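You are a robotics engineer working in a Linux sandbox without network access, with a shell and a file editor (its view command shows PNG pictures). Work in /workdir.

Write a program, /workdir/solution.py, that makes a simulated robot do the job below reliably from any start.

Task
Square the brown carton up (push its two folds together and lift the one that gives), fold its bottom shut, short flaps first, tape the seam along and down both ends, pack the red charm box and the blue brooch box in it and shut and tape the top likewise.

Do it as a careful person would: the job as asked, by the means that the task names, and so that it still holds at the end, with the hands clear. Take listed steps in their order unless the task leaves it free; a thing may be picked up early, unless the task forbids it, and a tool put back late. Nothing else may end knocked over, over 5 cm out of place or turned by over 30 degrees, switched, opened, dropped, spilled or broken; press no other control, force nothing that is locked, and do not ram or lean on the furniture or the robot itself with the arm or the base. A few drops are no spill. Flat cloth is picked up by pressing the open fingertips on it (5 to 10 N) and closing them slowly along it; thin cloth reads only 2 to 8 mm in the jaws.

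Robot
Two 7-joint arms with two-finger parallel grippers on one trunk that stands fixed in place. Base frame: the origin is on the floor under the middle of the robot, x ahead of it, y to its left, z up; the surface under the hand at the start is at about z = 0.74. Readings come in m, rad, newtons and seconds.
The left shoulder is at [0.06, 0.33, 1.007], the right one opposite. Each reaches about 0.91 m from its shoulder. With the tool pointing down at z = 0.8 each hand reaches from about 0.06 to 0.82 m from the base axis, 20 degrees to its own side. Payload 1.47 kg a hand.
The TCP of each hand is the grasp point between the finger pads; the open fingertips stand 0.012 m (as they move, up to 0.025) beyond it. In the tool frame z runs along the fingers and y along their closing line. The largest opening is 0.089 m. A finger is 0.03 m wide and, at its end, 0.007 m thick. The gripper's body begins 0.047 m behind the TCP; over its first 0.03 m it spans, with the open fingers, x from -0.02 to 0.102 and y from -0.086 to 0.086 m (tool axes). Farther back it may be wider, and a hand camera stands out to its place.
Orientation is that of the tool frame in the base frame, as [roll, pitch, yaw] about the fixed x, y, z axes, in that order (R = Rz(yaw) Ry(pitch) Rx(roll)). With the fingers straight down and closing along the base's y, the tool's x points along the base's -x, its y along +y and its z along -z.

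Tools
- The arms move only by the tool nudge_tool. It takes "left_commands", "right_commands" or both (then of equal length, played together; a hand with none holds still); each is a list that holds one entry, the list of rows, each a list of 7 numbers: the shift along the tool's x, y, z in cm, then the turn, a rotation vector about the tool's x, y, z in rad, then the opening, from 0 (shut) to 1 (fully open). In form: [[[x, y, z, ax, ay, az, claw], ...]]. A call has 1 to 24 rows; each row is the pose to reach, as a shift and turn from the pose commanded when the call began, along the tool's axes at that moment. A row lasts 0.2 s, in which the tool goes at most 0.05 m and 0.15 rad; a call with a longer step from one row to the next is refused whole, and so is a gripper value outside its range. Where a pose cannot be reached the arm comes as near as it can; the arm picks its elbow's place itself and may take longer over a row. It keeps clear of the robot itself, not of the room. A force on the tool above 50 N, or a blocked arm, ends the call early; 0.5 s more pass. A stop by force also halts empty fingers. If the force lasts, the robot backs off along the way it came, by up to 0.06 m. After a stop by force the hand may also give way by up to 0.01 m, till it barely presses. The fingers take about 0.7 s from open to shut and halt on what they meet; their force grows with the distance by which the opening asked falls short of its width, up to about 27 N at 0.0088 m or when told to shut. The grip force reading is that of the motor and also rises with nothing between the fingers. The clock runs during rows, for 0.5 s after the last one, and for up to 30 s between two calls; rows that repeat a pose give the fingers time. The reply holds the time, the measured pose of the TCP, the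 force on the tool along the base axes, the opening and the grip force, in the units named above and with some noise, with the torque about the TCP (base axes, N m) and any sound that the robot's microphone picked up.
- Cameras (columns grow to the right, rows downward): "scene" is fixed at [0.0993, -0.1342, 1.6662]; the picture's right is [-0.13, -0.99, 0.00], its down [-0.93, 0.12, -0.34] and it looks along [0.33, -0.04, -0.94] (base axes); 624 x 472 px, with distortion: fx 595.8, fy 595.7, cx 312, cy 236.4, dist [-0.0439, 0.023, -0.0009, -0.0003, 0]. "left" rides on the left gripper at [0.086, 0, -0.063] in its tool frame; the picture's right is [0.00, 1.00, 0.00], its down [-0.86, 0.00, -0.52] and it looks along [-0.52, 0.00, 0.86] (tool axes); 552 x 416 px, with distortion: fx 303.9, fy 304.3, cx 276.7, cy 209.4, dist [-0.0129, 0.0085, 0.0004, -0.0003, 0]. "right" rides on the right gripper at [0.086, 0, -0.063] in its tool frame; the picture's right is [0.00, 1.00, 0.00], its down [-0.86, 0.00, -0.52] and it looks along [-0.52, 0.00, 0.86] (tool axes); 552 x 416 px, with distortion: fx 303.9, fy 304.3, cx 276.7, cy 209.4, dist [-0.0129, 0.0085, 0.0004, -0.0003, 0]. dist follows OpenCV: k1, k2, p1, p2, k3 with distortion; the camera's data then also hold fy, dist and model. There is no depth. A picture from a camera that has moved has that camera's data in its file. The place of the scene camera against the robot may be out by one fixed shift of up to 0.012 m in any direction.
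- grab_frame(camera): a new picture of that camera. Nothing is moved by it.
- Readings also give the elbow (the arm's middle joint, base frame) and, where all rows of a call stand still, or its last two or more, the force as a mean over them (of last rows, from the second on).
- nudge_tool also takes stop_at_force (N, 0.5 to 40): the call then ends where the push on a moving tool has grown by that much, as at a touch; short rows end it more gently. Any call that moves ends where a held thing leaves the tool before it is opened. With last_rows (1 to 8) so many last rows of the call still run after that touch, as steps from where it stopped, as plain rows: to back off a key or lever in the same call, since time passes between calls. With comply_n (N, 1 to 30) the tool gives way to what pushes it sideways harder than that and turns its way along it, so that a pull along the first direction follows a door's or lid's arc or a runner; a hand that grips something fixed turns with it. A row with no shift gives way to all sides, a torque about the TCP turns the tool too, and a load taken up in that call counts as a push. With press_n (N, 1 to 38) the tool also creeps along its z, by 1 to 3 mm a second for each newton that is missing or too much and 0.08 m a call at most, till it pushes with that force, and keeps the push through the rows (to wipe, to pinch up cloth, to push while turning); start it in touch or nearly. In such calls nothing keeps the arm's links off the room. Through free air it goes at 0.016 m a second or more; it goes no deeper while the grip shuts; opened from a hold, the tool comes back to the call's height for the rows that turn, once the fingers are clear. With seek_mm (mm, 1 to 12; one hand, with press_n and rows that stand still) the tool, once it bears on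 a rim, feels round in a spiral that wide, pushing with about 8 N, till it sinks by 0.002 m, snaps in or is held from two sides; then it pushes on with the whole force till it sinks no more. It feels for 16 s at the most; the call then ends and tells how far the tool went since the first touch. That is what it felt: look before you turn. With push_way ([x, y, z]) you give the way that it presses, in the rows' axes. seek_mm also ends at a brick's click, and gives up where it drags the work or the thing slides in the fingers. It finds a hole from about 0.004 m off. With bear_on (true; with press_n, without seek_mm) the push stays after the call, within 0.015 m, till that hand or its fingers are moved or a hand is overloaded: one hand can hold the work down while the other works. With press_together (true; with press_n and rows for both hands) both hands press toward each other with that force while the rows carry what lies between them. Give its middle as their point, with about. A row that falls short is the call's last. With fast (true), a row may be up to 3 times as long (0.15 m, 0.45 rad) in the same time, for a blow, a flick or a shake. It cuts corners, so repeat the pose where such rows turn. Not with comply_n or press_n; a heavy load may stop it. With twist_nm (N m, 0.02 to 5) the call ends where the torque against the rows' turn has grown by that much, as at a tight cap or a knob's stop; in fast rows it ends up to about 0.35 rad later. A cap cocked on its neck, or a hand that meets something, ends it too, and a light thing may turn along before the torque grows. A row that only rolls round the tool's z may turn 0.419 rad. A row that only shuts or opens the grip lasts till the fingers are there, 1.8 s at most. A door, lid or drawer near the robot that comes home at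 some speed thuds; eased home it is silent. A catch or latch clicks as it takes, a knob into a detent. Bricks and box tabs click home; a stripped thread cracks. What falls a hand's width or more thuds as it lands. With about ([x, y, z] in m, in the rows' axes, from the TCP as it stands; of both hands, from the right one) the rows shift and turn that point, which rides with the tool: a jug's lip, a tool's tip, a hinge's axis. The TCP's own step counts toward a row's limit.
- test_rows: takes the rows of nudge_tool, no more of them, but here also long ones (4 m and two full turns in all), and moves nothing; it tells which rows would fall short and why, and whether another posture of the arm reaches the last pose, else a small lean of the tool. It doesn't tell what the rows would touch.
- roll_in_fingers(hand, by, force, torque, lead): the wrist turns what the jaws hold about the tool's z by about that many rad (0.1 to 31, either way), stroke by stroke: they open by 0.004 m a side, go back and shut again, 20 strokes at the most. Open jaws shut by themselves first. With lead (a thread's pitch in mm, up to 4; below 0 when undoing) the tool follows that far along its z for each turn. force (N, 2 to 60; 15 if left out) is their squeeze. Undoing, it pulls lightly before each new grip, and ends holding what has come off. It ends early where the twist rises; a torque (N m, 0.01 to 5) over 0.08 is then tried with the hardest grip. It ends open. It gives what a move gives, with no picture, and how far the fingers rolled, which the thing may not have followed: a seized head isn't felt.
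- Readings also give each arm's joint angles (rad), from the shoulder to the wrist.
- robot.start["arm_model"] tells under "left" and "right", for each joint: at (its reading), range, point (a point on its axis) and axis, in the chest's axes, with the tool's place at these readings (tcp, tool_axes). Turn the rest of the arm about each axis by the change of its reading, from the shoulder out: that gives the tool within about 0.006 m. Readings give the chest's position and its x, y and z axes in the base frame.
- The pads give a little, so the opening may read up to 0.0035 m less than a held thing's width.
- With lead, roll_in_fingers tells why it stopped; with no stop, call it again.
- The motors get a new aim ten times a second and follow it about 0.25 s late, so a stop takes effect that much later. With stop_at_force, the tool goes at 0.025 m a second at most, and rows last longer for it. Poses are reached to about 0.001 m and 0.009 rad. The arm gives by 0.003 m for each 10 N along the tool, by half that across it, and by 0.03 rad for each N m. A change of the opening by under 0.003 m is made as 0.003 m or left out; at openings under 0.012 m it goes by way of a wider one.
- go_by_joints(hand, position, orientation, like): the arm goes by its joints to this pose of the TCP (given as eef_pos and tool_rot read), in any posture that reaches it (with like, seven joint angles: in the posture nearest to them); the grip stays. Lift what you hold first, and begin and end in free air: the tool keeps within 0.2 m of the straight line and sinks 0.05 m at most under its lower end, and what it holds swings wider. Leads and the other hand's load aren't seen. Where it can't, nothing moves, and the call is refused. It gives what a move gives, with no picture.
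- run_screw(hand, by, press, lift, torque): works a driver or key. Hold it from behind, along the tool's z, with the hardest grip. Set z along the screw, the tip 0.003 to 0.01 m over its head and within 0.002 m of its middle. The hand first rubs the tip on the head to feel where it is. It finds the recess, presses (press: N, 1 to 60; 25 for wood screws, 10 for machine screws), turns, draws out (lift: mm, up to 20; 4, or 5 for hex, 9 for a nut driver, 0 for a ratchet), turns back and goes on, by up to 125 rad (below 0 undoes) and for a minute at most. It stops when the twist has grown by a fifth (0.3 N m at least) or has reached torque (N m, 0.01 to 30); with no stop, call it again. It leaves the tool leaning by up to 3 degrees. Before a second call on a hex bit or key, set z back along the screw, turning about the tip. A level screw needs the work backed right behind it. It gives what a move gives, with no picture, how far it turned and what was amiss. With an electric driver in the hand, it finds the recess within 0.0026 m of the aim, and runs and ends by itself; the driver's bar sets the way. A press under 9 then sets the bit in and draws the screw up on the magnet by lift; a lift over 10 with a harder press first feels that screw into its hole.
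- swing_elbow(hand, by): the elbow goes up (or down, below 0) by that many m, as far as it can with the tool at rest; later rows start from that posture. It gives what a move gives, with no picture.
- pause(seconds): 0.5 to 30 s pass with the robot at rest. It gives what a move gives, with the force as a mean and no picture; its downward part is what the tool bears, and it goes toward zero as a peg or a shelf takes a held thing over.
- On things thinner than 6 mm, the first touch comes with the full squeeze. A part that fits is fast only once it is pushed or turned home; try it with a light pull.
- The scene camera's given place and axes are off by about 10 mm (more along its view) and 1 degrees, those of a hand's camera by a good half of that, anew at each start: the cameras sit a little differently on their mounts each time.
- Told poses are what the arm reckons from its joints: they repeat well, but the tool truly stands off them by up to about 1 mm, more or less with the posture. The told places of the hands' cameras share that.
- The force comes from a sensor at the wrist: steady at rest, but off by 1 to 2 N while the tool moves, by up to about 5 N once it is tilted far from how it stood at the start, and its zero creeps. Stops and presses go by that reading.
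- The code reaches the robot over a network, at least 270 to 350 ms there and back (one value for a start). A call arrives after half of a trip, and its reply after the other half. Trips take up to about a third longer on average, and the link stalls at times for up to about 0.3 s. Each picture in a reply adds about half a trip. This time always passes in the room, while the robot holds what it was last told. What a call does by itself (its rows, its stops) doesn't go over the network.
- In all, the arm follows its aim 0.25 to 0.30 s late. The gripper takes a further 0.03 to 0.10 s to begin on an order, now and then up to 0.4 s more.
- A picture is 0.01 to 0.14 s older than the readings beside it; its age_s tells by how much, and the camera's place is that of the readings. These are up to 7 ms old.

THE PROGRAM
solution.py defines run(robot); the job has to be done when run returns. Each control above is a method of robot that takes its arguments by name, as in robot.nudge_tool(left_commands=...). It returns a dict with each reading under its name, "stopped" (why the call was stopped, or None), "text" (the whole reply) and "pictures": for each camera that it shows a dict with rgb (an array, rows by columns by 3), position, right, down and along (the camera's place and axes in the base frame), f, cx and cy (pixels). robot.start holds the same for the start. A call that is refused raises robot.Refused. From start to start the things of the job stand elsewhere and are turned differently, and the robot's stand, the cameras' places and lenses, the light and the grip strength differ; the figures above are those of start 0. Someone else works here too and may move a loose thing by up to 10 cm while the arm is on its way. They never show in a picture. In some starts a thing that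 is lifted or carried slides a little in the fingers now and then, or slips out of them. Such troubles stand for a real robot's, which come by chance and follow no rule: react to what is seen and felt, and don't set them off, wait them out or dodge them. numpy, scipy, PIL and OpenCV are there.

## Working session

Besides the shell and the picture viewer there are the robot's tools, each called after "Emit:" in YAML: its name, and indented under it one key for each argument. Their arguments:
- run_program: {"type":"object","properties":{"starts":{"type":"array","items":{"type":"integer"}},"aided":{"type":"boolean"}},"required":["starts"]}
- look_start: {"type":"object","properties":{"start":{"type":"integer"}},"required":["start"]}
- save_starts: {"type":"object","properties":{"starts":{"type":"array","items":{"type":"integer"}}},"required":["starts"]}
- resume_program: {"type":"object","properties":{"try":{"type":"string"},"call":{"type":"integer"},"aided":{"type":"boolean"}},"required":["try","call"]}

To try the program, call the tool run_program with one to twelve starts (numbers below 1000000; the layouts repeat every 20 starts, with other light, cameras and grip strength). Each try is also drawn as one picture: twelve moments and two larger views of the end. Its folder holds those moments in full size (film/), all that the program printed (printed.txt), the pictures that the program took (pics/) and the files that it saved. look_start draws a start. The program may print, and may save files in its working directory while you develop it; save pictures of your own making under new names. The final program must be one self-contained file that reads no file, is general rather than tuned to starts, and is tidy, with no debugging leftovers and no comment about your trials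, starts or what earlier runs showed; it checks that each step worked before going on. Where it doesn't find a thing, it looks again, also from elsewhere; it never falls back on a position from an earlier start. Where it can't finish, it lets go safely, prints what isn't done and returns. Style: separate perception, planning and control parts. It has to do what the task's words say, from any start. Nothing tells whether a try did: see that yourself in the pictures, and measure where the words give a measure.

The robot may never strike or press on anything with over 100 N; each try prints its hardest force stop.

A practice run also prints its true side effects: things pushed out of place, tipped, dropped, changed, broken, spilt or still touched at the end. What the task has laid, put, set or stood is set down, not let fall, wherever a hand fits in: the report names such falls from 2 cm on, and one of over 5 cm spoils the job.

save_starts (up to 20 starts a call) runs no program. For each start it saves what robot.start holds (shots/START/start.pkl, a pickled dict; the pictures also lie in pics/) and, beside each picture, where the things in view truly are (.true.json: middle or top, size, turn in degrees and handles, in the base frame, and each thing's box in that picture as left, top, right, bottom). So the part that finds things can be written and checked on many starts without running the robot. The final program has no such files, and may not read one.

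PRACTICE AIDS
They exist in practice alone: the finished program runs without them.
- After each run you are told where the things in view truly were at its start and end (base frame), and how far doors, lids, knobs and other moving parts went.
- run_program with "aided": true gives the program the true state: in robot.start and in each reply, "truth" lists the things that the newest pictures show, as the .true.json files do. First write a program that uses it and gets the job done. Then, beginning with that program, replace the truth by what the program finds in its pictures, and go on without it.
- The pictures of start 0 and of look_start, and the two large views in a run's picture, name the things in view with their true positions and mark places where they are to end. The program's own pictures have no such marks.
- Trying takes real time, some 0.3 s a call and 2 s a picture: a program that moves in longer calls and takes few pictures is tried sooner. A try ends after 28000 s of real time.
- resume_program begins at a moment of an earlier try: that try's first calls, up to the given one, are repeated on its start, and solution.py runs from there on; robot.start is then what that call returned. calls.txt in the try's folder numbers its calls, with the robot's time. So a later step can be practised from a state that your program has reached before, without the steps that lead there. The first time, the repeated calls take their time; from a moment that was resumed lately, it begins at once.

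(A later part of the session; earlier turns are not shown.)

```bash
cd /workdir && ls && wc -l src/*.py
```

```text
dev
pics
runs
shots
solution.py
src
start0
view
   148 src/10_geometry.py
   127 src/20_robot_model.py
   278 src/25_things.py
   171 src/30_views.py
   213 src/35_finding.py
    63 src/40_watching.py
   163 src/50_motion_planning.py
   242 src/55_skills.py
   240 src/60_tactics.py
   131 src/70_hands.py
    65 src/75_mover.py
   127 src/78_worker.py
   219 src/80_job.py
  2187 total
```

```bash
cd /workdir && cat src/10_geometry.py src/20_robot_model.py src/25_things.py
```

```text
"""Square up a flat carton, close and tape its bottom, pack two boxes in it, close and tape its top.

Parts: geometry and models, perception, planning, control, and the job that ties them together.
Lengths are in metres, forces in newtons, joint angles in radians and all other angles in degrees.
"""
import itertools
from copy import copy
from dataclasses import dataclass, field, replace
from functools import cache, partial
from typing import Callable, NamedTuple

import cv2
import numpy as np
from scipy.optimize import least_squares
from scipy.spatial import cKDTree
from scipy.spatial.transform import Rotation

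# ======================================================================================
# Geometry
# ======================================================================================

X, Y, UP = np.eye(3)
SIDES = ("left", "right")


class Setback(Exception):
    """A step could not be planned or did not work."""


def vec(*values):
    return np.array(values, float)


def norm(v):
    return np.linalg.norm(v, axis=-1)


def unit(v):
    v = np.asarray(v, float)
    return v / np.maximum(norm(v), 1e-12)[..., None]


def cos(degrees):
    return np.cos(np.radians(degrees))


def sin(degrees):
    return np.sin(np.radians(degrees))


def wrap(degrees, period=360.0):
    return (degrees + period / 2) % period - period / 2


def heading(yaw):
    return vec(cos(yaw), sin(yaw), 0.0)


def bearing(v):
    return float(np.degrees(np.arctan2(v[1], v[0])))


def at_height(point, z):
    return vec(point[0], point[1], z)


def turn(axis, degrees):
    x, y, z = unit(axis)
    k = np.array([[0, -z, y], [z, 0, -x], [-y, x, 0]])
    return np.eye(3) + sin(degrees) * k + (1 - cos(degrees)) * k @ k


def from_rotvec(w):
    return turn(w, np.degrees(norm(w)))


def to_rotvec(R):
    """Rotation vectors of rotation matrices that turn by less than half a turn."""
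    s = 0.5 * np.stack([R[..., 2, 1] - R[..., 1, 2], R[..., 0, 2] - R[..., 2, 0],
                        R[..., 1, 0] - R[..., 0, 1]], -1)
    return unit(s) * np.arctan2(norm(s), (np.trace(R, axis1=-2, axis2=-1) - 1) / 2)[..., None]


def frame(z, x):
    """Right-handed axes with the given z and an x as near as can be to the given one."""
    z = unit(z)
    x = unit(x - z * (x @ z))
    return np.column_stack([x, np.cross(z, x), z])


def leaning(toward, degrees):
    """The downward direction, swung by an angle toward a level direction."""
    return -UP * cos(degrees) + toward * sin(degrees)


def other(side):
    return SIDES[1 - SIDES.index(side)]


class Pose(NamedTuple):
    """Place and axes of a tool or thing; grip is a tool's opening from 0 to 1."""
    p: np.ndarray
    R: np.ndarray
    grip: float = 0.0

    def shifted(self, by):
        return Pose(self.p + by, self.R, self.grip)

    def gripping(self, grip):
        return Pose(self.p, self.R, grip)

    def toward(self, goal, t):
        R = self.R @ from_rotvec(to_rotvec(self.R.T @ goal.R) * t)
        return Pose(self.p + (goal.p - self.p) * t, R, self.grip + (goal.grip - self.grip) * t)

    def carry(self, local):
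        """A pose given in this frame, in the base frame."""
        return Pose(self.p + self.R @ local.p, self.R @ local.R, local.grip)

    def inverse(self):
        return Pose(-self.R.T @ self.p, self.R.T)

    def points(self, local):
        return self.p + local @ self.R.T


CUBE = np.array(list(itertools.product((-1.0, 1.0), repeat=3)))


class Block(NamedTuple):
    """An oriented box."""
    centre: np.ndarray
    axes: np.ndarray
    half: np.ndarray

    @classmethod
    def between(cls, low, high, pose=Pose(np.zeros(3), np.eye(3))):
        low, high = np.asarray(low, float), np.asarray(high, float)
        return cls(pose.points((low + high) / 2), pose.R, (high - low) / 2)

    def corners(self):
        return self.centre + (CUBE * self.half) @ self.axes.T

    def distance(self, points):
        d = np.abs((points - self.centre) @ self.axes) - self.half
        return norm(np.maximum(d, 0)) + np.minimum(d.max(-1), 0)


# ======================================================================================
# Model of the robot
# ======================================================================================

JAW_SPAN = 0.0888
FINGER_HALF_WIDTH = 0.015
FINGER_THICKNESS = 0.007
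CAMERA_MOUNT = Pose(vec(0.086, 0.0, -0.063), frame(vec(-0.516, 0.0, 0.8566), vec(0.0, 1.0, 0.0)))


def finger_reach(grip):
    """How far the fingertips stand beyond the TCP."""
    return np.sqrt(0.055 ** 2 - (0.0445 * grip - 0.009) ** 2) - 0.030


def tip_at(point, R, grip=0.0):
    """The tool pose that has the middle between the fingertips at a point."""
    return Pose(point - R[:, 2] * finger_reach(grip), R, grip)


def touching(point, normal, R, grip=0.0):
    """The tool pose whose fingertips just touch a surface, given its outward normal."""
    half = vec(FINGER_HALF_WIDTH, FINGER_THICKNESS + grip * JAW_SPAN / 2)
    return tip_at(point + normal * (half @ np.abs(normal @ R[:, :2])), R, grip)


def hand_spheres(grip):
    """Rows of x, y, z and radius in the tool frame; the last six are the fingers."""
    jaw, tip = grip * JAW_SPAN / 2, finger_reach(grip) - 0.007
    knuckle = np.interp(grip, (0.0, 0.62, 1.0), (0.038, 0.062, 0.073))
    rows = [(0, 0, -0.195, 0.044), (0, 0, -0.152, 0.048), (-0.042, 0, -0.107, 0.030),
            (0.090, 0, -0.083, 0.026), (0.055, 0, -0.110, 0.016)]
    for s in (-1, 1):
        rows += [(0, s * 0.020, -0.115, 0.037), (0, s * 0.025, -0.073, 0.033), (0, s * knuckle, -0.057, 0.016)]
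    for s in (-1, 1):
        rows += [(0, s * (jaw + 0.006), tip - 0.030, 0.016),
                 (0.009, s * (jaw + 0.002), tip, 0.007), (-0.009, s * (jaw + 0.002), tip, 0.007)]
    return np.array(rows)


class Arm:
    """Kinematics and a hull of spheres for one arm; all methods work on batches of postures."""

    REST = vec(0.0, 0.0, 0.0, 2.0, 0.0, 1.0, 0.0)
    SPREAD = vec(0.8, 0.55, 0.7, 0.65, 1.1, 0.8, 0.0)
    # Spheres round the links: joint, shifts along two joints' axes (mirrored for the right arm), radius.
    LINKS = ((1, 1, 0.020, 0, 0.000, 0.065), (1, 1, 0.000, 0, 0.180, 0.070), (1, 1, -0.060, 2, 0.000, 0.060),
             (1, 1, -0.060, 2, -0.090, 0.055), (1, 1, -0.020, 2, -0.170, 0.058), (1, 1, 0.000, 2, -0.240, 0.055),
             (3, 3, 0.040, 4, 0.000, 0.060), (3, 3, -0.040, 4, 0.000, 0.060), (4, 4, 0.290, 5, 0.000, 0.062),
             (4, 4, 0.230, 5, 0.000, 0.055), (4, 4, 0.170, 5, 0.015, 0.055), (4, 4, 0.110, 5, 0.070, 0.040),
             (4, 4, 0.050, 5, 0.080, 0.040), (4, 4, 0.000, 5, 0.045, 0.050), (4, 4, 0.000, 5, -0.020, 0.050),
             (6, 6, 0.090, 5, 0.000, 0.055))
    TRUNK, WRIST = 5, 13

    def __init__(self, model, chest):
        self.zero = np.array(model["at"], float)
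        self.limits = np.array(model["range"], float)
        self.pivots = chest.points(np.array(model["point"], float))
        self.axes = unit(np.array(model["axis"], float) @ chest.R.T)
        tool_axes = Rotation.from_matrix(np.array(model["tool_axes"]).T).as_matrix()
        self.tool = chest.carry(Pose(np.array(model["tcp"], float), tool_axes))
        self.skews = np.array([np.cross(np.eye(3), a) for a in self.axes])
        self.shoulder = self.pivots[1]
        self.mirror = np.sign(self.shoulder[1])
        self.link_mix = np.zeros((len(self.LINKS), 14))
        for mix, (joint, first, along_first, second, along_second, _) in zip(self.link_mix, self.LINKS):
            mix[[joint, 7 + first, 7 + second]] = 1, along_first * self.mirror, along_second * self.mirror
        self.link_radii = np.array([link[-1] for link in self.LINKS])
        self.roll_sign = np.sign(self.axes[6] @ self.tool.R[:, 2])
        samples = self.within_limits(self.REST + self.SPREAD * np.random.default_rng(0).normal(size=(40000, 7)))
        p, R, _, _ = self.forward(samples)
        self.samples, self.sample_axes, self.index = samples, R, cKDTree(self.signature(p, R))

    @staticmethod
    def signature(p, R):
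        return np.concatenate([p - 0.2 * R[..., 2], 0.2 * R[..., 2]], -1)

    def within_limits(self, q):
        return np.clip(q, self.limits[:, 0] + 0.04, self.limits[:, 1] - 0.04)

    def leeway(self, q):
        """Distance from the nearest joint limit."""
        return np.minimum(q - self.limits[:, 0], self.limits[:, 1] - q).min(-1)

    def forward(self, q):
        """TCP, tool axes, joint points and joint axes."""
        R, t, points, axes = np.eye(3), np.zeros(q.shape[:-1] + (3,)), [], []
        s, c = np.sin(q - self.zero)[..., None, None], 1 - np.cos(q - self.zero)[..., None, None]
        for i, k in enumerate(self.skews):
            points.append(R @ self.pivots[i] + t)
            R = R @ (np.eye(3) + s[..., i, :, :] * k + c[..., i, :, :] * (k @ k))
            axes.append(R @ self.axes[i])
            t = points[-1] - R @ self.pivots[i]
        return R @ self.tool.p + t, R @ self.tool.R, np.stack(points, -2), np.stack(axes, -2)

    def pose(self, q, grip=0.0):
        return Pose(*self.forward(q)[:2], grip)

    def seeds(self, p, R, count):
        """For each tool pose, some postures that nearly reach it."""
        nearest = self.index.query(self.signature(p, R), count)[1].reshape(len(p), count)
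        q, wanted = self.samples[nearest], R[:, None, :, 0]
        x, y = self.sample_axes[nearest][..., 0], self.sample_axes[nearest][..., 1]
        q[..., 6] = self.roll_sign * np.arctan2((wanted * y).sum(-1), (wanted * x).sum(-1))
        return self.within_limits(q)

    def solve(self, p, R, q, steps, relax=0.0):
        """Least-motion inverse kinematics from q; returns the postures and what they miss by."""
        for step in range(steps + 1):
            tcp, axes, points, spins = self.forward(q)
            error = np.concatenate([p - tcp, 0.3 * to_rotvec(R @ axes.swapaxes(-1, -2))], -1)
            if step == steps:
                return q, norm(error)
            Jt = np.concatenate([np.cross(spins, tcp[..., None, :] - points), 0.3 * spins], -1)
            J = Jt.swapaxes(-1, -2)
            drift = ((self.REST - q) * relax * (step < steps - 3))[..., None]
            change = (drift + Jt @ np.linalg.solve(J @ Jt + 1e-4 * np.eye(6), error[..., None] - J @ drift))[..., 0]
            q = self.within_limits(q + change / np.maximum(1, np.abs(change).max(-1, keepdims=True) / 0.5))

    def hull(self, q, hand):
        """Centres and radii of the spheres round the links and, given in the tool frame, the hand."""
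        tcp, R, points, axes = self.forward(q)
        links = self.link_mix @ np.concatenate([points, axes], -2)
        tool = tcp[..., None, :] + hand[..., :3] @ R.swapaxes(-1, -2)
        return np.concatenate([links, tool], -2), np.r_[self.link_radii, hand.reshape(-1, *hand.shape[-2:])[0, :, 3]]


# ======================================================================================
# Models of the things
# ======================================================================================

TABLE = 0.74
BOARD = 0.0035
HALF_LENGTH, HALF_WIDTH = 0.105, 0.075
LONG_HINGE, SHORT_HINGE, FLAP = 0.0504, 0.0464, 0.0766
BOTTOM, TOP = -1, 1
FLAT_SKEW = 2.0
ROLLER, ROLL_CENTRE, ROLL_RADIUS, GUN_HALF_WIDTH = 0.012, vec(-0.105, 0.058, 0.0), 0.055, 0.029
HANDLE_LOW, HANDLE_HIGH = vec(-0.295, 0.022, -0.016), vec(-0.175, 0.044, 0.016)
BOX_SIZES = {"red": vec(0.120, 0.052, 0.030), "blue": vec(0.085, 0.055, 0.034)}
LEAFLET_SIZE = vec(0.195, 0.42, 0.265)
TABLE_DEPTH = 0.62


class Solid(NamedTuple):
    """A convex body of one colour."""
    vertices: np.ndarray
    colour: str


class Mark(NamedTuple):
    """Level points about a thing's middle that show a colour or, with a negative weight, do not."""
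    colour: str
    z: float
    points: np.ndarray
    weight: float


def rectangle(half_x, half_y, count=6):
    t = np.linspace(-1, 1, count, endpoint=False)
    side = np.c_[t, np.ones(count)]
    return np.r_[side, -side, side[:, ::-1] * (1, -1), side[:, ::-1] * (-1, 1)] * (half_x, half_y)


def circle(centre, radius, count=24):
    angles = np.arange(count) * 360 / count
    return centre + radius * np.c_[cos(angles), sin(angles), np.zeros(count)]


@dataclass(frozen=True)
class Thing:
    """Something that lies on the table."""
    pose: Pose

    @property
    def yaw(self):
        return bearing(self.pose.R[:, 0])

    def moved(self, dx, dy, by):
        return replace(self, pose=Pose(self.pose.p + vec(dx, dy, 0), turn(UP, by) @ self.pose.R))

    def placed(self, spot, yaw):
        return self.moved(*(spot[:2] - self.pose.p[:2]), yaw - self.yaw)

    def varied(self, x):
        """The thing with the changes that a fit may make; doubts() gives their likely sizes."""
        return self.moved(*x[:3])

    def doubts(self):
        return vec(0.02, 0.02, 8.0)

    def distance(self, other):
        """How far apart two places of the thing are, with a turn counted at an arm of 0.15 m."""
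        return norm(self.pose.p[:2] - other.pose.p[:2]) + 0.15 * np.radians(abs(wrap(self.yaw - other.yaw)))


@dataclass(frozen=True)
class Box(Thing):
    """x runs along its length."""
    colour: str = "red"

    @classmethod
    def lying(cls, colour):
        return cls(Pose(vec(0, 0, TABLE + BOX_SIZES[colour][2] / 2), np.eye(3)), colour)

    @property
    def name(self):
        return self.colour + " box"

    @property
    def half(self):
        return BOX_SIZES[self.colour] / 2

    def blocks(self):
        return [Block(self.pose.p, self.pose.R, self.half)]

    def solids(self):
        return [Solid(self.blocks()[0].corners(), self.colour)]

    def marks(self):
        z = self.pose.p[2] + self.half[2]
        return [Mark(self.colour, z, rectangle(*self.half[:2] - 0.006), 1.0),
                Mark(self.colour, z, rectangle(*self.half[:2] + 0.012), -0.5)]


@dataclass(frozen=True)
class Gun(Thing):
    """The origin is the middle of the roller; x points to the nose, y to the roll, z along the roller."""
    name = "tape gun"
    SPHERES = np.array([(-0.008, 0.006, 0, 0.030), (-0.045, 0.022, 0, 0.034)]
                       + [(*centre, 0.036) for centre in circle(ROLL_CENTRE, 0.027, 6)]
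                       + [(x, 0.033, 0, 0.021) for x in (-0.185, -0.22, -0.255, -0.285)])

    @classmethod
    def lying(cls):
        return cls(Pose(vec(0, 0, TABLE + GUN_HALF_WIDTH), np.eye(3)))

    @property
    def middle(self):
        return self.pose.points(vec(-0.1415, 0.0505, 0))

    def blocks(self):
        z = GUN_HALF_WIDTH
        roll = [Block(self.pose.points(ROLL_CENTRE), self.pose.R @ turn(UP, a), vec(0.053, 0.022, z))
                for a in (0, 45, 90, 135)]
        return roll + [Block.between((-0.295, 0.021, -z), (-0.16, 0.046, 0.017), self.pose),
                       Block.between((-0.07, -0.012, -z), (0.012, 0.04, z), self.pose)]

    def solids(self):
        def disc(radius, low, high):
            return self.pose.points(np.concatenate([circle(ROLL_CENTRE + UP * z, radius) for z in (low, high)]))
        return [Solid(disc(ROLL_RADIUS, -0.024, 0.024), "orange"), Solid(disc(0.037, 0.024, 0.025), "red"),
                Solid(Block.between(HANDLE_LOW, HANDLE_HIGH, self.pose).corners(), "red")]

    def marks(self):
        z = self.pose.p[2]
        handle = np.c_[np.linspace(-0.285, -0.185, 12), np.full(12, 0.033)]
        return [Mark("orange", z + 0.024, circle(ROLL_CENTRE, 0.046)[:, :2], 0.4),
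                Mark("red", z + 0.024, circle(ROLL_CENTRE, 0.028)[:, :2], 0.2), Mark("red", z + 0.012, handle, 0.4)]


@dataclass(frozen=True)
class Carton(Thing):
    """x runs along the seam and z toward the top flaps; the origin is the middle of the tube.

    skew is the angle between its walls. flaps holds, for the bottom and for the top, how far the
    short flaps at -x and +x and the long flaps at -y and +y are folded in.
    """
    skew: float = 90.0
    flaps: dict = field(default_factory=lambda: {BOTTOM: np.zeros(4), TOP: np.zeros(4)})
    name = "carton"

    @classmethod
    def flat(cls):
        return cls(Pose(np.zeros(3), frame(vec(0, 1, 0), vec(1, 0, 0))), FLAT_SKEW).settled()

    @property
    def upper_end(self):
        """Which end is up, or 0 while it lies on a wall."""
        return int(np.round(self.pose.R[2, 2]))

    @property
    def yaw(self):
        axes = self.pose.R
        return bearing(axes[:, 0] if abs(axes[2, 0]) < 0.7 else axes[:, 1])

    @property
    def lid_height(self):
        return self.pose.p[2] + LONG_HINGE + BOARD

    def panels(self):
        """Corners of the four walls and the eight flaps."""
        along, across = vec(1, 0, 0), vec(cos(self.skew), -sin(self.skew), 0)
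        panels = []
        for index, (middle, edge, hinge) in enumerate(((-along * HALF_LENGTH, across * HALF_WIDTH, SHORT_HINGE),
                                                       (along * HALF_LENGTH, -across * HALF_WIDTH, SHORT_HINGE),
                                                       (across * HALF_WIDTH, along * HALF_LENGTH, LONG_HINGE),
                                                       (-across * HALF_WIDTH, -along * HALF_LENGTH, LONG_HINGE))):
            out = unit(np.cross(edge, UP))
            panels.append(middle + out * BOARD / 2 + CUBE @ np.array([edge, out * BOARD / 2, UP * hinge]))
            for end, angles in self.flaps.items():
                tipward = end * UP * cos(angles[index]) - out * sin(angles[index])
                face = end * UP * sin(angles[index]) + out * cos(angles[index])
                halves = np.array([edge - unit(edge) * 0.002, face * BOARD / 2, tipward * FLAP / 2])
                panels.append(middle + end * UP * hinge + halves[1] + halves[2] + CUBE @ halves)
        return self.pose.points(np.array(panels))

    def skin(self):
        """Points all over its panels."""
        a, b = np.meshgrid(np.linspace(0, 1, 6), np.linspace(0, 1, 3))
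        corners = self.panels()[:, None, :, :]
        first = corners[..., 0, :]
        return (first + a.reshape(-1, 1) * (corners[..., 4, :] - first)
                + b.reshape(-1, 1) * (corners[..., 1, :] - first)).reshape(-1, 3)

    def settled(self):
        """The same, standing on the table."""
        return replace(self, pose=self.pose.shifted(UP * (TABLE - self.panels()[..., 2].min())))

    def folded(self, short=None, long=None):
        """The same with the upper end's short or long flaps at an angle."""
        angles = self.flaps[self.upper_end].copy()
        for which, angle in ((slice(0, 2), short), (slice(2, 4), long)):
            if angle is not None:
                angles[which] = angle
        return replace(self, flaps={**self.flaps, self.upper_end: angles})

    def tipped(self, axis, by):
        return replace(self, pose=Pose(self.pose.p, turn(axis, by) @ self.pose.R), skew=90.0).settled()

    def level_box(self):
        """Its bounds about its middle, in level axes that turn with its yaw."""
        level = Pose(at_height(self.pose.p, 0), turn(UP, self.yaw))
        corners = level.inverse().points(self.panels().reshape(-1, 3))
        return corners.min(0), corners.max(0), level

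    def blocks(self):
        return [Block.between(*self.level_box())]

    def solids(self):
        return [Solid(corners, "tan") for corners in self.panels()]

    def marks(self):
        low, high, _ = self.level_box()
        middle, half = (low + high)[:2] / 2, (high - low)[:2] / 2
        top = high[2]
        if self.upper_end:
            top = self.lid_height if self.flaps[self.upper_end][2] > 30 else top - 0.005
        return [Mark("tan", top, middle + rectangle(*half - 0.008)[np.abs(rectangle(1, 1)[:, 1]) > 0.6], 0.6),
                Mark("tan", TABLE + 0.007, middle + rectangle(*half - 0.008), 0.4),
                Mark("tan", top, middle + rectangle(*half + 0.012), -0.6)]

    def varied(self, x):
        carton = replace(self.moved(*x[:3]), skew=self.skew + x[3])
        if self.upper_end:
            return replace(carton, flaps={**self.flaps, self.upper_end: self.flaps[self.upper_end] + x[4:]})
        return carton.settled()

    def doubts(self):
        skew = 0.01 if self.skew < 5 or self.flaps[BOTTOM][2] > 70 else 4.0
        return np.r_[super().doubts(), skew, np.full(4 * abs(self.upper_end), 4.0)]


class Table(NamedTuple):
    """x runs from the near edge away from the robot, y from the right edge to the left."""
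    pose: Pose
    width: float

    def inset(self, points):
        """How far inside the top's outline points are."""
        x, y, _ = np.moveaxis(self.pose.inverse().points(points), -1, 0)
        return np.minimum.reduce([x, TABLE_DEPTH - x, y, self.width - y])


ROBOT_STAND = [Block.between((-0.3, -0.6, 0.0), (0.17, 0.6, TABLE)), Block.between((-0.3, -0.12, 0.0), (-0.04, 0.12, 2.0))]


UNSEEN_ROOM = ROBOT_STAND + [Block.between((0.2, -1.2, 0.0), (1.3, 1.2, 0.86)),
                             Block.between((0.57, -1.2, 0.0), (1.3, 1.2, 1.03))]


class World:
    """The table, what stands around it, and by name the things that lie on it."""

    def __init__(self, table, leaflet):
        self.table, self.things = table, {}
        wall = (TABLE_DEPTH, -2, 0), (2, 2, 3)
        next_table = (-0.15, -2, 0), (1, -0.09, TABLE + 0.06)
        next_leaflet = (0.36, -2, 0), (1, -0.13, TABLE + 0.3)
        self.fixtures = ROBOT_STAND + leaflet + [Block.between(*span, table.pose) for span in (wall, next_table, next_leaflet)]

    def having(self, thing):
        """The same world with a thing at another place."""
        world = copy(self)
        world.things = {**self.things, thing.name: thing}
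        return world

    def blocks(self, *but):
        return self.fixtures + [block for name, thing in self.things.items() if name not in but for block in thing.blocks()]

    def room(self, points, *but):
        """How far clouds of points are from the nearest obstacle."""
        return np.minimum.reduce([block.distance(points).min(-1) for block in self.blocks(*but)])
```

```bash
cd /workdir && cat src/50_motion_planning.py src/55_skills.py
```

```text
# ======================================================================================
# Planning: postures and routes
# ======================================================================================

FINGER_SPHERES = 6
NO_LOAD = np.zeros((0, 4))
ROUTE_MARGIN = 0.025


class Track(NamedTuple):
    """The postures that an arm takes along a path, with its hull and the path's stage at each."""
    choice: tuple
    stages: list
    q: np.ndarray
    centres: np.ndarray
    radii: np.ndarray
    cost: float

    def gap(self, other):
        """The least distance from another arm that moves in step."""
        return sphere_gap(self.centres, self.radii, other.centres, other.radii).min()

    def gap_during(self, stages, other):
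        """The least distance, in some stages, from another arm anywhere on its track."""
        return sphere_gap(self.centres[np.isin(self.stages, stages), None], self.radii, other.centres, other.radii).min()


def sphere_gap(centres, radii, other_centres, other_radii):
    squares = (centres ** 2).sum(-1)[..., :, None] + (other_centres ** 2).sum(-1)[..., None, :]
    apart = np.sqrt(np.maximum(squares - 2 * centres @ other_centres.swapaxes(-1, -2), 0))
    return (apart - radii[:, None] - other_radii).min((-1, -2))


def block_gaps(centres, radii, blocks):
    gaps = np.ones(centres.shape[:-1])
    for block in blocks:
        gaps = np.minimum(gaps, block.distance(centres) - radii)
    return gaps


def self_gap(centres, radii):
    return sphere_gap(centres[..., Arm.WRIST:, :], radii[Arm.WRIST:], centres[..., :Arm.TRUNK, :], radii[:Arm.TRUNK])


class Planner:
    """Finds postures for tool paths, and routes between postures, clear of what stands around."""

    def __init__(self, arms):
        self.arms = arms
        self.random = np.random.default_rng(1)

    def tracks(self, side, skill, choices, blocks, work=(), load=NO_LOAD, near=None, start=None, seeds=5):
        """The workable ways for one arm to do a skill with any of some choices, cheapest first.

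        Fingers and load may touch the table. The hand may touch the work, the arm's links may not.
        """
        arm, paths = self.arms[side], [skill(*choice) for choice in choices]
        stages = [stage for stage, poses in paths[0].items() for _ in poses]
        paths = [sum(path.values(), []) for path in paths]
        p = np.array([[pose.p for pose in path] for path in paths])
        R = np.array([[pose.R for pose in path] for path in paths])
        hand = np.array([np.r_[hand_spheres(pose.grip), load] for pose in paths[0]])
        body = len(hand[0]) - len(load) - FINGER_SPHERES
        tool = p[:, :, None] + hand[..., :3] @ R.swapaxes(-1, -2)
        gaps = block_gaps(tool, hand[0, :, 3], blocks)
        gaps[..., :body] = np.minimum(gaps[..., :body], tool[..., :body, 2] - hand[0, :body, 3] - TABLE) - 0.003
        room = gaps.min((1, 2))
        stretch = norm(p - 0.22 * R[..., 2] - arm.shoulder)
        index = np.flatnonzero((room > 0) & (stretch.max(1) < 0.76) & (stretch.min(1) > 0.16))
        if not len(index):
            return []
        if start is None:
            q, index = arm.seeds(p[index, 0], R[index, 0], seeds).reshape(-1, 7), np.repeat(index, seeds)
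        else:
            q = np.tile(start, (len(index), 1))
        postures = np.zeros((len(index), 0, 7))
        for t in range(p.shape[1]):
            fresh = t == 0 and start is None
            q, miss = arm.solve(p[index, t], R[index, t], q, 8 if fresh else 4,
                                0.1 * fresh * (np.arange(len(q)) % 2)[:, None])
            good = (miss < 0.001) & (arm.leeway(q) > 0.12)
            q, index, postures = q[good], index[good], np.concatenate([postures, q[:, None]], 1)[good]
            if not len(index):
                return []
        centres, radii = arm.hull(postures, hand)
        links = slice(Arm.TRUNK, len(Arm.LINKS))
        link_room = np.minimum(block_gaps(centres[..., links, :], radii[links], [*blocks, *work]),
                               centres[..., links, 2] - radii[links] - TABLE).min((1, 2)) - 0.008
        room = np.minimum(room[index], np.minimum(link_room, self_gap(centres, radii).min(1) + 0.01))
        travel = 0.05 + 4 * norm(np.diff(p, axis=1)) + norm(to_rotvec(R[:, 1:] @ R[:, :-1].swapaxes(-1, -2)))
        haste = np.abs(np.diff(postures, axis=1)).max(2) / travel[index]
        cost = (np.abs(postures - arm.REST).max(1) @ vec(0.15, 0.2, 0.2, 0.15, 0.12, 0.08, 0.05)
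                + 4 * np.maximum(0, 0.45 - arm.leeway(postures).min(1))
                + 2 * np.maximum(0, 0.9 - postures[..., 3].min(1))
                + 0.5 * np.maximum(0, haste.max(1, initial=0) - 1.5)
                + 30 * np.maximum(0, 0.02 - room))
        if near is not None:
            cost += 0.06 * norm(postures[:, 0] - near)
        return [Track(choices[index[i]], stages, postures[i], centres[i], radii, cost[i])
                for i in np.argsort(cost) if room[i] > 0]

    def pair(self, skill, variants, blocks, work=(), depth=12):
        """The cheapest tracks, by side, for a skill whose two roles the arms share; None if there are none."""
        pairs = []
        for role in (1, -1):
            left = self.tracks("left", skill, [(role, *v) for v in variants], blocks, work)
            right = left and self.tracks("right", skill, [(-role, *v) for v in variants], blocks, work)
            pairs += itertools.product(left[:depth], right[:depth])
        for a, b in sorted(pairs, key=lambda two: two[0].cost + two[1].cost):
            if a.gap(b) > 0.004:
                return {"left": a, "right": b}
        return None

    def route(self, side, start, goal, hand, blocks, other_hull, allowed=None):
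        """Postures that lead from start to goal by straight joint moves; None if there is no way."""
        arm = self.arms[side]

        def room(q):
            centres, radii = arm.hull(q, hand)
            moving, sizes = centres[..., Arm.TRUNK:, :], radii[Arm.TRUNK:]
            gaps = np.minimum(block_gaps(moving, sizes, blocks), moving[..., 2] - sizes - TABLE).min(-1)
            gaps = np.minimum(gaps, sphere_gap(moving, sizes, *other_hull))
            gaps = np.minimum(gaps, self_gap(centres, radii) + ROUTE_MARGIN)
            return gaps if allowed is None else np.where(allowed(arm.forward(q)[1]), gaps, -1.0)

        ends = [(end, room(end) - 0.004) for end in (start, goal)]

        def free(a, b, samples):
            q = a[..., None, :] + (b - a)[..., None, :] * np.linspace(0, 1, samples)[:, None]
            needed = np.minimum.reduce([least + 0.025 * norm(q - end) for end, least in ends])
            return (room(q) >= np.minimum(needed, ROUTE_MARGIN)).all(-1)

        def first_free(routes):
            routes.sort(key=lambda r: norm(np.diff([start, *r], axis=0)).sum())
            for r in routes[:12]:
                if all(free(a, b, 48) for a, b in zip([start, *r], r)):
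                    return r
            return None

        found = first_free([[goal]])
        for spread in (0.25, 0.5, 0.9):
            if found:
                break
            share = self.random.uniform(size=(2, 160, 1))
            vias = start + (goal - start) * share[0]
            vias[:, :6] += 0.6 * share[1] * (arm.REST - vias)[:, :6]
            vias = arm.within_limits(vias + spread * self.random.normal(size=vias.shape) * (arm.SPREAD + 0.2))
            vias = vias[(room(vias) > ROUTE_MARGIN) & (arm.leeway(vias) > 0.12)]
            out, back = free(start, vias, 14), free(goal, vias, 14)
            found = first_free([[via, goal] for via in vias[out & back]])
            if not found and out.any() and back.any():
                a, b = map(np.array, zip(*itertools.product(vias[out][:16], vias[back][:16])))
                linked = free(a, b, 14)
                found = first_free([[x, y, goal] for x, y in zip(a[linked], b[linked])])
        return found


def camera_pose(eye, target, roll, grip=1.0):
    """The tool pose for a picture from eye toward target; with no roll the picture's top is ahead."""
    axes = frame(target - eye, vec(0.0, -1.0, 0.0)) @ turn(UP, roll)
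    return Pose(eye, axes).carry(CAMERA_MOUNT.inverse()).gripping(grip)


# ======================================================================================
# Planning: skills
#
# A skill gives one hand's path as named stages, each a list of poses; the first pose hovers clear
# of the work. In skills for two hands, role is 1 or -1 and tells which side of the carton is whose.
# ======================================================================================

HOVER = 0.10
GUN_GRASP = Pose(vec(-0.205, 0.033, 0.0), frame(leaning(X, 45), X))


def located(origin, **stages):
    return {name: [origin.carry(pose) for pose in poses] for name, poses in stages.items()}


def level_frame(thing, z, role=1):
    return Pose(at_height(thing.pose.p, z), turn(UP, thing.yaw + (role < 0) * 180))


def glide(start, goal, t):
    """A level frame part of the way between two things' places; it turns by the shorter way."""
    return Pose(at_height(start.pose.p * (1 - t) + goal.pose.p * t, TABLE),
                turn(UP, start.yaw + t * wrap(goal.yaw - start.yaw)))


def dragging(start, goal, role, spot, lean, roll):
    """Press a fingertip on the flat carton and slide it."""
    spot = role * vec(*spot, 0.0)
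    touch = touching(spot + UP * 3 * BOARD, UP, frame(leaning(-unit(spot), lean), turn(UP, roll) @ spot))
    first, last = glide(start, goal, 0), glide(start, goal, 1)
    return {**located(first, hover=[touch.shifted(UP * HOVER)], near=[touch.shifted(UP * 0.012)], touch=[touch]),
            "slide": [glide(start, goal, t).carry(touch) for t in np.linspace(0, 1, 7)[1:]],
            **located(last, leave=[touch.shifted(UP * HOVER)])}


def fold_stop(skew, press, camera):
    """A shut finger that backs the fold which stays on the table."""
    lean = np.interp(skew, (45, 90), (0, 36))
    edge = vec(press - HALF_LENGTH - np.interp(skew, (30, 90), (0, BOARD)), 0, 0.0015 + 2 * FINGER_THICKNESS * sin(lean))
    return tip_at(edge - (X * cos(lean) + UP * sin(lean)) * FINGER_THICKNESS, frame(leaning(X, lean), Y * camera))


def fold_lifter(skew, press, camera, grip=0.5):
    """Half-open jaws that lift the other fold with one pad and come to sit astride it."""
    wall, span = X * cos(skew) + UP * sin(skew), grip * JAW_SPAN
    fold = vec(HALF_LENGTH, 0, BOARD) + 2 * HALF_WIDTH * wall
    if skew >= 85:
        lean = (180 - skew) / 2
        pad = fold + BOARD * (UP + X * (1 + cos(skew)) / sin(skew)) - wall * (span * sin(lean) / sin(skew) + press)
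    else:
        lean, depth = np.interp(skew, (10, 60, 85), (20, 40, 47)), np.interp(skew, (2, 10, 45, 75), (-4, 0, 15, 24))
        slope = max(skew, 90 - lean)
        pad = fold + BOARD * np.cross(Y, wall) - depth / 1000 * (X * cos(slope) + UP * sin(slope)) - X * press
    return tip_at(pad + (UP * sin(lean) - X * cos(lean)) * span / 2, frame(leaning(-X, lean), Y * camera), grip)


def squaring(carton, deepest, role, camera):
    """Push the folds together while one is lifted, then fold past square, for the card springs back."""
    origin = level_frame(carton, TABLE).carry(Pose(-X * HALF_WIDTH * cos(carton.skew), np.eye(3)))
    hand = fold_lifter if role > 0 else fold_stop
    steps = ((2, 0.004), (8, 0.012), (12, 0.016), (20, 0.011), (30, 0.004)), ((45, 0.002), (60, 0.001), (75, 0.001))
    ready = hand(np.clip(carton.skew, 2, 80), -0.008, camera)
    near = ready.shifted(-ready.R[:, 2] * np.interp(carton.skew, (2, 30), (0.02, 0.05)))
    pop, rise = ([hand(skew, press, camera) for skew, press in part if skew > carton.skew - 3] for part in steps)
    rise.append(hand(90, 0.0, camera))
    if role > 0:
        pin = [hand(92, 0.006, camera)]
        clear = pin * 2
        overfold = [hand(skew, np.interp(skew, (100, 125), (0.006, 0.003)), camera) for skew in np.linspace(99, deepest, 7)]
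        back = [hand(skew, 0.002, camera) for skew in np.linspace(deepest, 84, 6)[1:]]
        leave = [back[-1].shifted((X + UP) * d) for d in (0.008, 0.07)]
    else:
        pin = rise[-1:]
        clear = [rise[-1].shifted(by) for by in ((UP - X) * 0.03, vec(-0.13, 0, 0.17))]
        overfold, back, leave = clear[-1:] * 7, clear[-1:] * 5, clear[-1:] * 2
    return located(origin, hover=[near.shifted(UP * 0.08)], near=[near], down=[ready], pop=pop or [ready], rise=rise,
                   pin=pin, clear=clear, overfold=overfold, back=back, leave=leave)


def quarter_turn(carton, axis, sense, spot, swing):
    """The carton along a quarter turn about its own x or y, on the way to a spot and swung about the upright."""
    def at(t):
        tipped = carton.tipped(carton.pose.R[:, axis], 90 * sense * t)
        return tipped.moved(*(spot - tipped.pose.p)[:2] * t, swing * t)
    return [carton] + [at(t) for t in np.linspace(0, 1, 9)]


def tipping(course, axis, sense, role, cone, bias, grip=0.6):
    """Pinch opposite walls between the hands' fingertips, turn the carton just clear of the table and set it down."""
    start, end = course[0].pose, course[-1].pose
    pivot, half = start.R[:, axis], (HALF_LENGTH, HALF_WIDTH)[axis] + BOARD
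    inward = -role * pivot
    R = frame(inward * cos(cone) - turn(pivot, bias - 45 * sense) @ UP * sin(cone), -inward)
    touch = start.inverse().carry(touching(start.p - inward * half, -inward, R, grip))

    def hand(pose, press, lift=0.0):
        return pose.carry(touch.shifted(inward @ start.R * press)).shifted(UP * lift)

    return {"hover": [hand(start, -0.03, HOVER)], "near": [hand(start, -0.015)], "pinch": [hand(start, 0.004)],
            "turn": [hand(carton.pose, 0.004, 0.014) for carton in course[1:]], "down": [hand(end, 0.004)],
            "release": [hand(end, -0.02)], "leave": [hand(end, -0.05, HOVER + 0.03)]}


def carrying(start, goal, lift, role, camera):
    """Take the carton by a standing long flap and move it."""
    flap_top = start.pose.p[2] - TABLE + LONG_HINGE + FLAP
    hold = tip_at(vec(0, role * (HALF_WIDTH + BOARD / 2), flap_top - 0.045), frame(-UP, X * camera))
    above, around = hold.shifted(UP * 0.085).gripping(0.5), hold.gripping(0.5)
    return {**located(glide(start, goal, 0), hover=[above], near=[around]),
            "carry": [glide(start, goal, t).carry(hold.shifted(UP * lift)) for t in np.linspace(0, 1, 7)],
            **located(glide(start, goal, 1), down=[hold], release=[around], leave=[above])}


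def flap_push(hinge, angle, radius, lean):
    """The shut hand against a flap at an angle; the hinge's middle is given from the carton's."""
    outward = unit(at_height(hinge, 0))
    along, face = UP * cos(angle) - outward * sin(angle), UP * sin(angle) + outward * cos(angle)
    return touching(hinge + along * radius + face * BOARD, face, frame(leaning(-outward, lean), outward))


def short_folding(carton, role):
    """Push the short flaps in, further than they are to stay; the hands' pushes cancel, so the carton stays put."""
    def push(angle):
        return flap_push(vec(HALF_LENGTH, 0, SHORT_HINGE), angle, 0.058, 15)

    return located(level_frame(carton, carton.pose.p[2], role), hover=[push(-22).shifted(UP * 0.07)], near=[push(-22)],
                   fold=[push(a) for a in np.linspace(-5, 135, 11)], back=[push(a) for a in np.linspace(117, 45, 5)],
                   leave=[push(45).shifted(vec(0.06, 0, 0.09))])


def long_folding(carton, first, role, lean):
    """Fold the long flaps in, one after the other.

    Raised short flaps would jam them, so the second hand's open jaws hold those down till the first flap does.
    A push from the side would tip the carton over, so the fingers' ends bear down on the flap's edge.
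    """
    hinge, R = vec(0, HALF_WIDTH, LONG_HINGE), frame(leaning(-Y, lean), Y)

    def push(angle):
        if angle > 90 - lean:
            return flap_push(hinge, angle, 0.056, lean)
        edge = hinge + turn(X, angle) @ vec(0, BOARD, FLAP)
        return tip_at(edge + R @ vec(np.interp(angle, (0, 50), (-0.002, 0.012)), 0, 0.004), R)

    ready, fold = push(0).shifted(-R[:, 2] * 0.015), [push(a) for a in np.linspace(0, 100, 9)]
    if role == first:
        stages = dict(hover=[ready.shifted(UP * 0.04)], near=[ready], hold=[ready], first=fold,
                      cross=fold[-1:] * 3, second=fold[-1:] * 9)
    else:
        hold = tip_at(vec(0, 0.031, SHORT_HINGE + BOARD - 0.018), frame(-UP, Y), 1.0)
        stages = dict(hover=[hold.shifted(UP * 0.13)], near=[hold.shifted(UP * 0.06)], hold=[hold], first=[hold] * 9,
                      cross=[hold.shifted(UP * 0.13), ready.shifted(UP * 0.03), ready], second=fold)
    return located(level_frame(carton, carton.pose.p[2], role), **stages,
                   back=[flap_push(hinge, a, 0.056, lean) for a in np.linspace(83, 15, 5)],
                   leave=[flap_push(hinge, 15, 0.056, lean).shifted(vec(0, 0.04, 0.07))])


def shutting(carton, direction, camera, lean, twist):
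    """Press both long flaps shut ahead of the tape gun, a finger on each."""
    R = frame(leaning(heading(twist), lean), heading(twist) * camera)
    spot = X * 0.065 + heading(twist) * FINGER_HALF_WIDTH * np.sign(lean)
    steps = ((0.055, 1.0), (0.04, 0.85), (0.03, 0.75), (0.02, 0.62), (0.01, 0.55), (0.003, 0.52), (-0.006, 0.52))
    press = [touching(spot + UP * z, UP, R, min(1.0, grip / cos(twist) + abs(twist) / 250)) for z, grip in steps]
    return located(level_frame(carton, carton.lid_height, direction), hover=[press[0].shifted(UP * 0.05)], press=press)


def steadying(carton, direction, camera, lean, toward):
    """Press on the taped part of the lid, behind the tape gun, so that the carton does not slide."""
    touch = touching(X * -0.06, UP, frame(leaning(heading(toward), lean), heading(toward) * camera))
    return located(level_frame(carton, carton.lid_height, direction),
                   hover=[touch.shifted(UP * 0.07)], press=[touch.shifted(-UP * 0.003)])


def taping(carton, grasp, direction):
    """Roll the gun up one end, along the seam and down the other end, and tilt its blade through the tape."""
    def gun(along, height, tilt):
        nose = leaning(-X, tilt)
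        return Pose(vec(along, 0, height), np.column_stack([nose, np.cross(Y, nose), Y])).carry(grasp)

    wall, lid, tail = HALF_LENGTH + BOARD + ROLLER, ROLLER - 0.005, -0.05
    pressed = wall - 0.007
    return located(
        level_frame(carton, carton.lid_height, direction),
        hover=[gun(-wall - 0.03, 0.0, 5)], near=[gun(-wall - 0.012, tail, 5)], stick=[gun(-pressed, tail, 5)],
        rise=[gun(-pressed, 0.004, 5), gun(0.006 - pressed, lid, 5), gun(-0.04, lid, 5)],
        along=[gun(0.0, lid, 15), gun(0.04, lid, 30), gun(0.085, lid, 45)],
        corner=[gun(wall - 0.008, lid + 0.001, 45), gun(wall + 0.001, 0.002, 45), gun(wall + 0.004, -0.006, 45),
                gun(wall + 0.004, -0.014, 45), gun(pressed + 0.002, -0.014, 45)],
        down=[gun(pressed + 0.002, tail, 45)],
        cut=[gun(pressed + 0.002, tail, 40), gun(pressed + 0.004, tail, 35)],
        leave=[gun(wall + 0.025, tail + 0.005, 35), gun(wall + 0.03, 0.06, 35)])


def gun_handling(gun, grasp):
    """Take the gun by its handle. Its nose would droop, but the tilted hand's palm props its tail."""
    around = grasp.gripping(0.55)
    return located(gun.pose, hover=[around.shifted(vec(0.01, 0, 0.085))], around=[around],
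                   lift=[grasp.shifted(UP * 0.03), grasp.shifted(vec(0.04, 0, 0.09))])


def putting_back(thing, grasp, open_grip):
    """Set a thing down where it is to lie, and let go of it."""
    free = grasp.gripping(open_grip)
    return located(thing.pose, hover=[grasp.shifted(vec(0.02, 0, 0.09))], near=[grasp.shifted(UP * 0.02)], down=[grasp],
                   release=[free], leave=[free.shifted(vec(0.01, 0, 0.085))])


class Berth(NamedTuple):
    """A box's place in the carton, and how the hand holds it so as to fit in there too."""
    along: float
    across: float
    yaw: float
    roll: float
    pitch: float
    offset: float


BERTHS = {"red": Berth(0.036, -0.010, 39, -8, -24, 0.027), "blue": Berth(-0.047, 0.018, 33, 12, 7, -0.019)}


def box_grasp(box):
    berth, grip = BERTHS[box.colour], 2 * box.half[1] / JAW_SPAN
    R = turn(Y, berth.pitch) @ np.diag([1.0, -1.0, -1.0])
    return tip_at(vec(berth.offset, 0, box.half[2] - 0.014), R, grip).gripping(grip - 0.004 / JAW_SPAN)


def box_taking(box, end):
    hold = box_grasp(box)
    around = hold.gripping(1.0)
    return located(level_frame(box, box.pose.p[2], end), hover=[around.shifted(UP * 0.08)], around=[around],
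                   lift=[hold.shifted(UP * 0.02), hold.shifted(UP * 0.09)])


def packing(carton, box, grasp, end, mirror):
    """Lower a box to its berth, or to the berth's mirror image, and let go of it."""
    berth = BERTHS[box.colour]
    R = turn(UP, berth.yaw * mirror) @ turn(X, berth.roll * mirror)
    floor = carton.pose.p[2] - SHORT_HINGE + BOARD
    hold = Pose(vec(berth.along, berth.across * mirror, np.abs(R[2]) @ box.half), R).carry(grasp)
    free = hold.gripping((2 * box.half[1] + 0.006) / JAW_SPAN)
    return located(level_frame(carton, floor, end), hover=[hold.shifted(UP * 0.195)], near=[hold.shifted(UP * 0.012)],
                   down=[hold], release=[free], leave=[free.shifted(UP * 0.195)])
```

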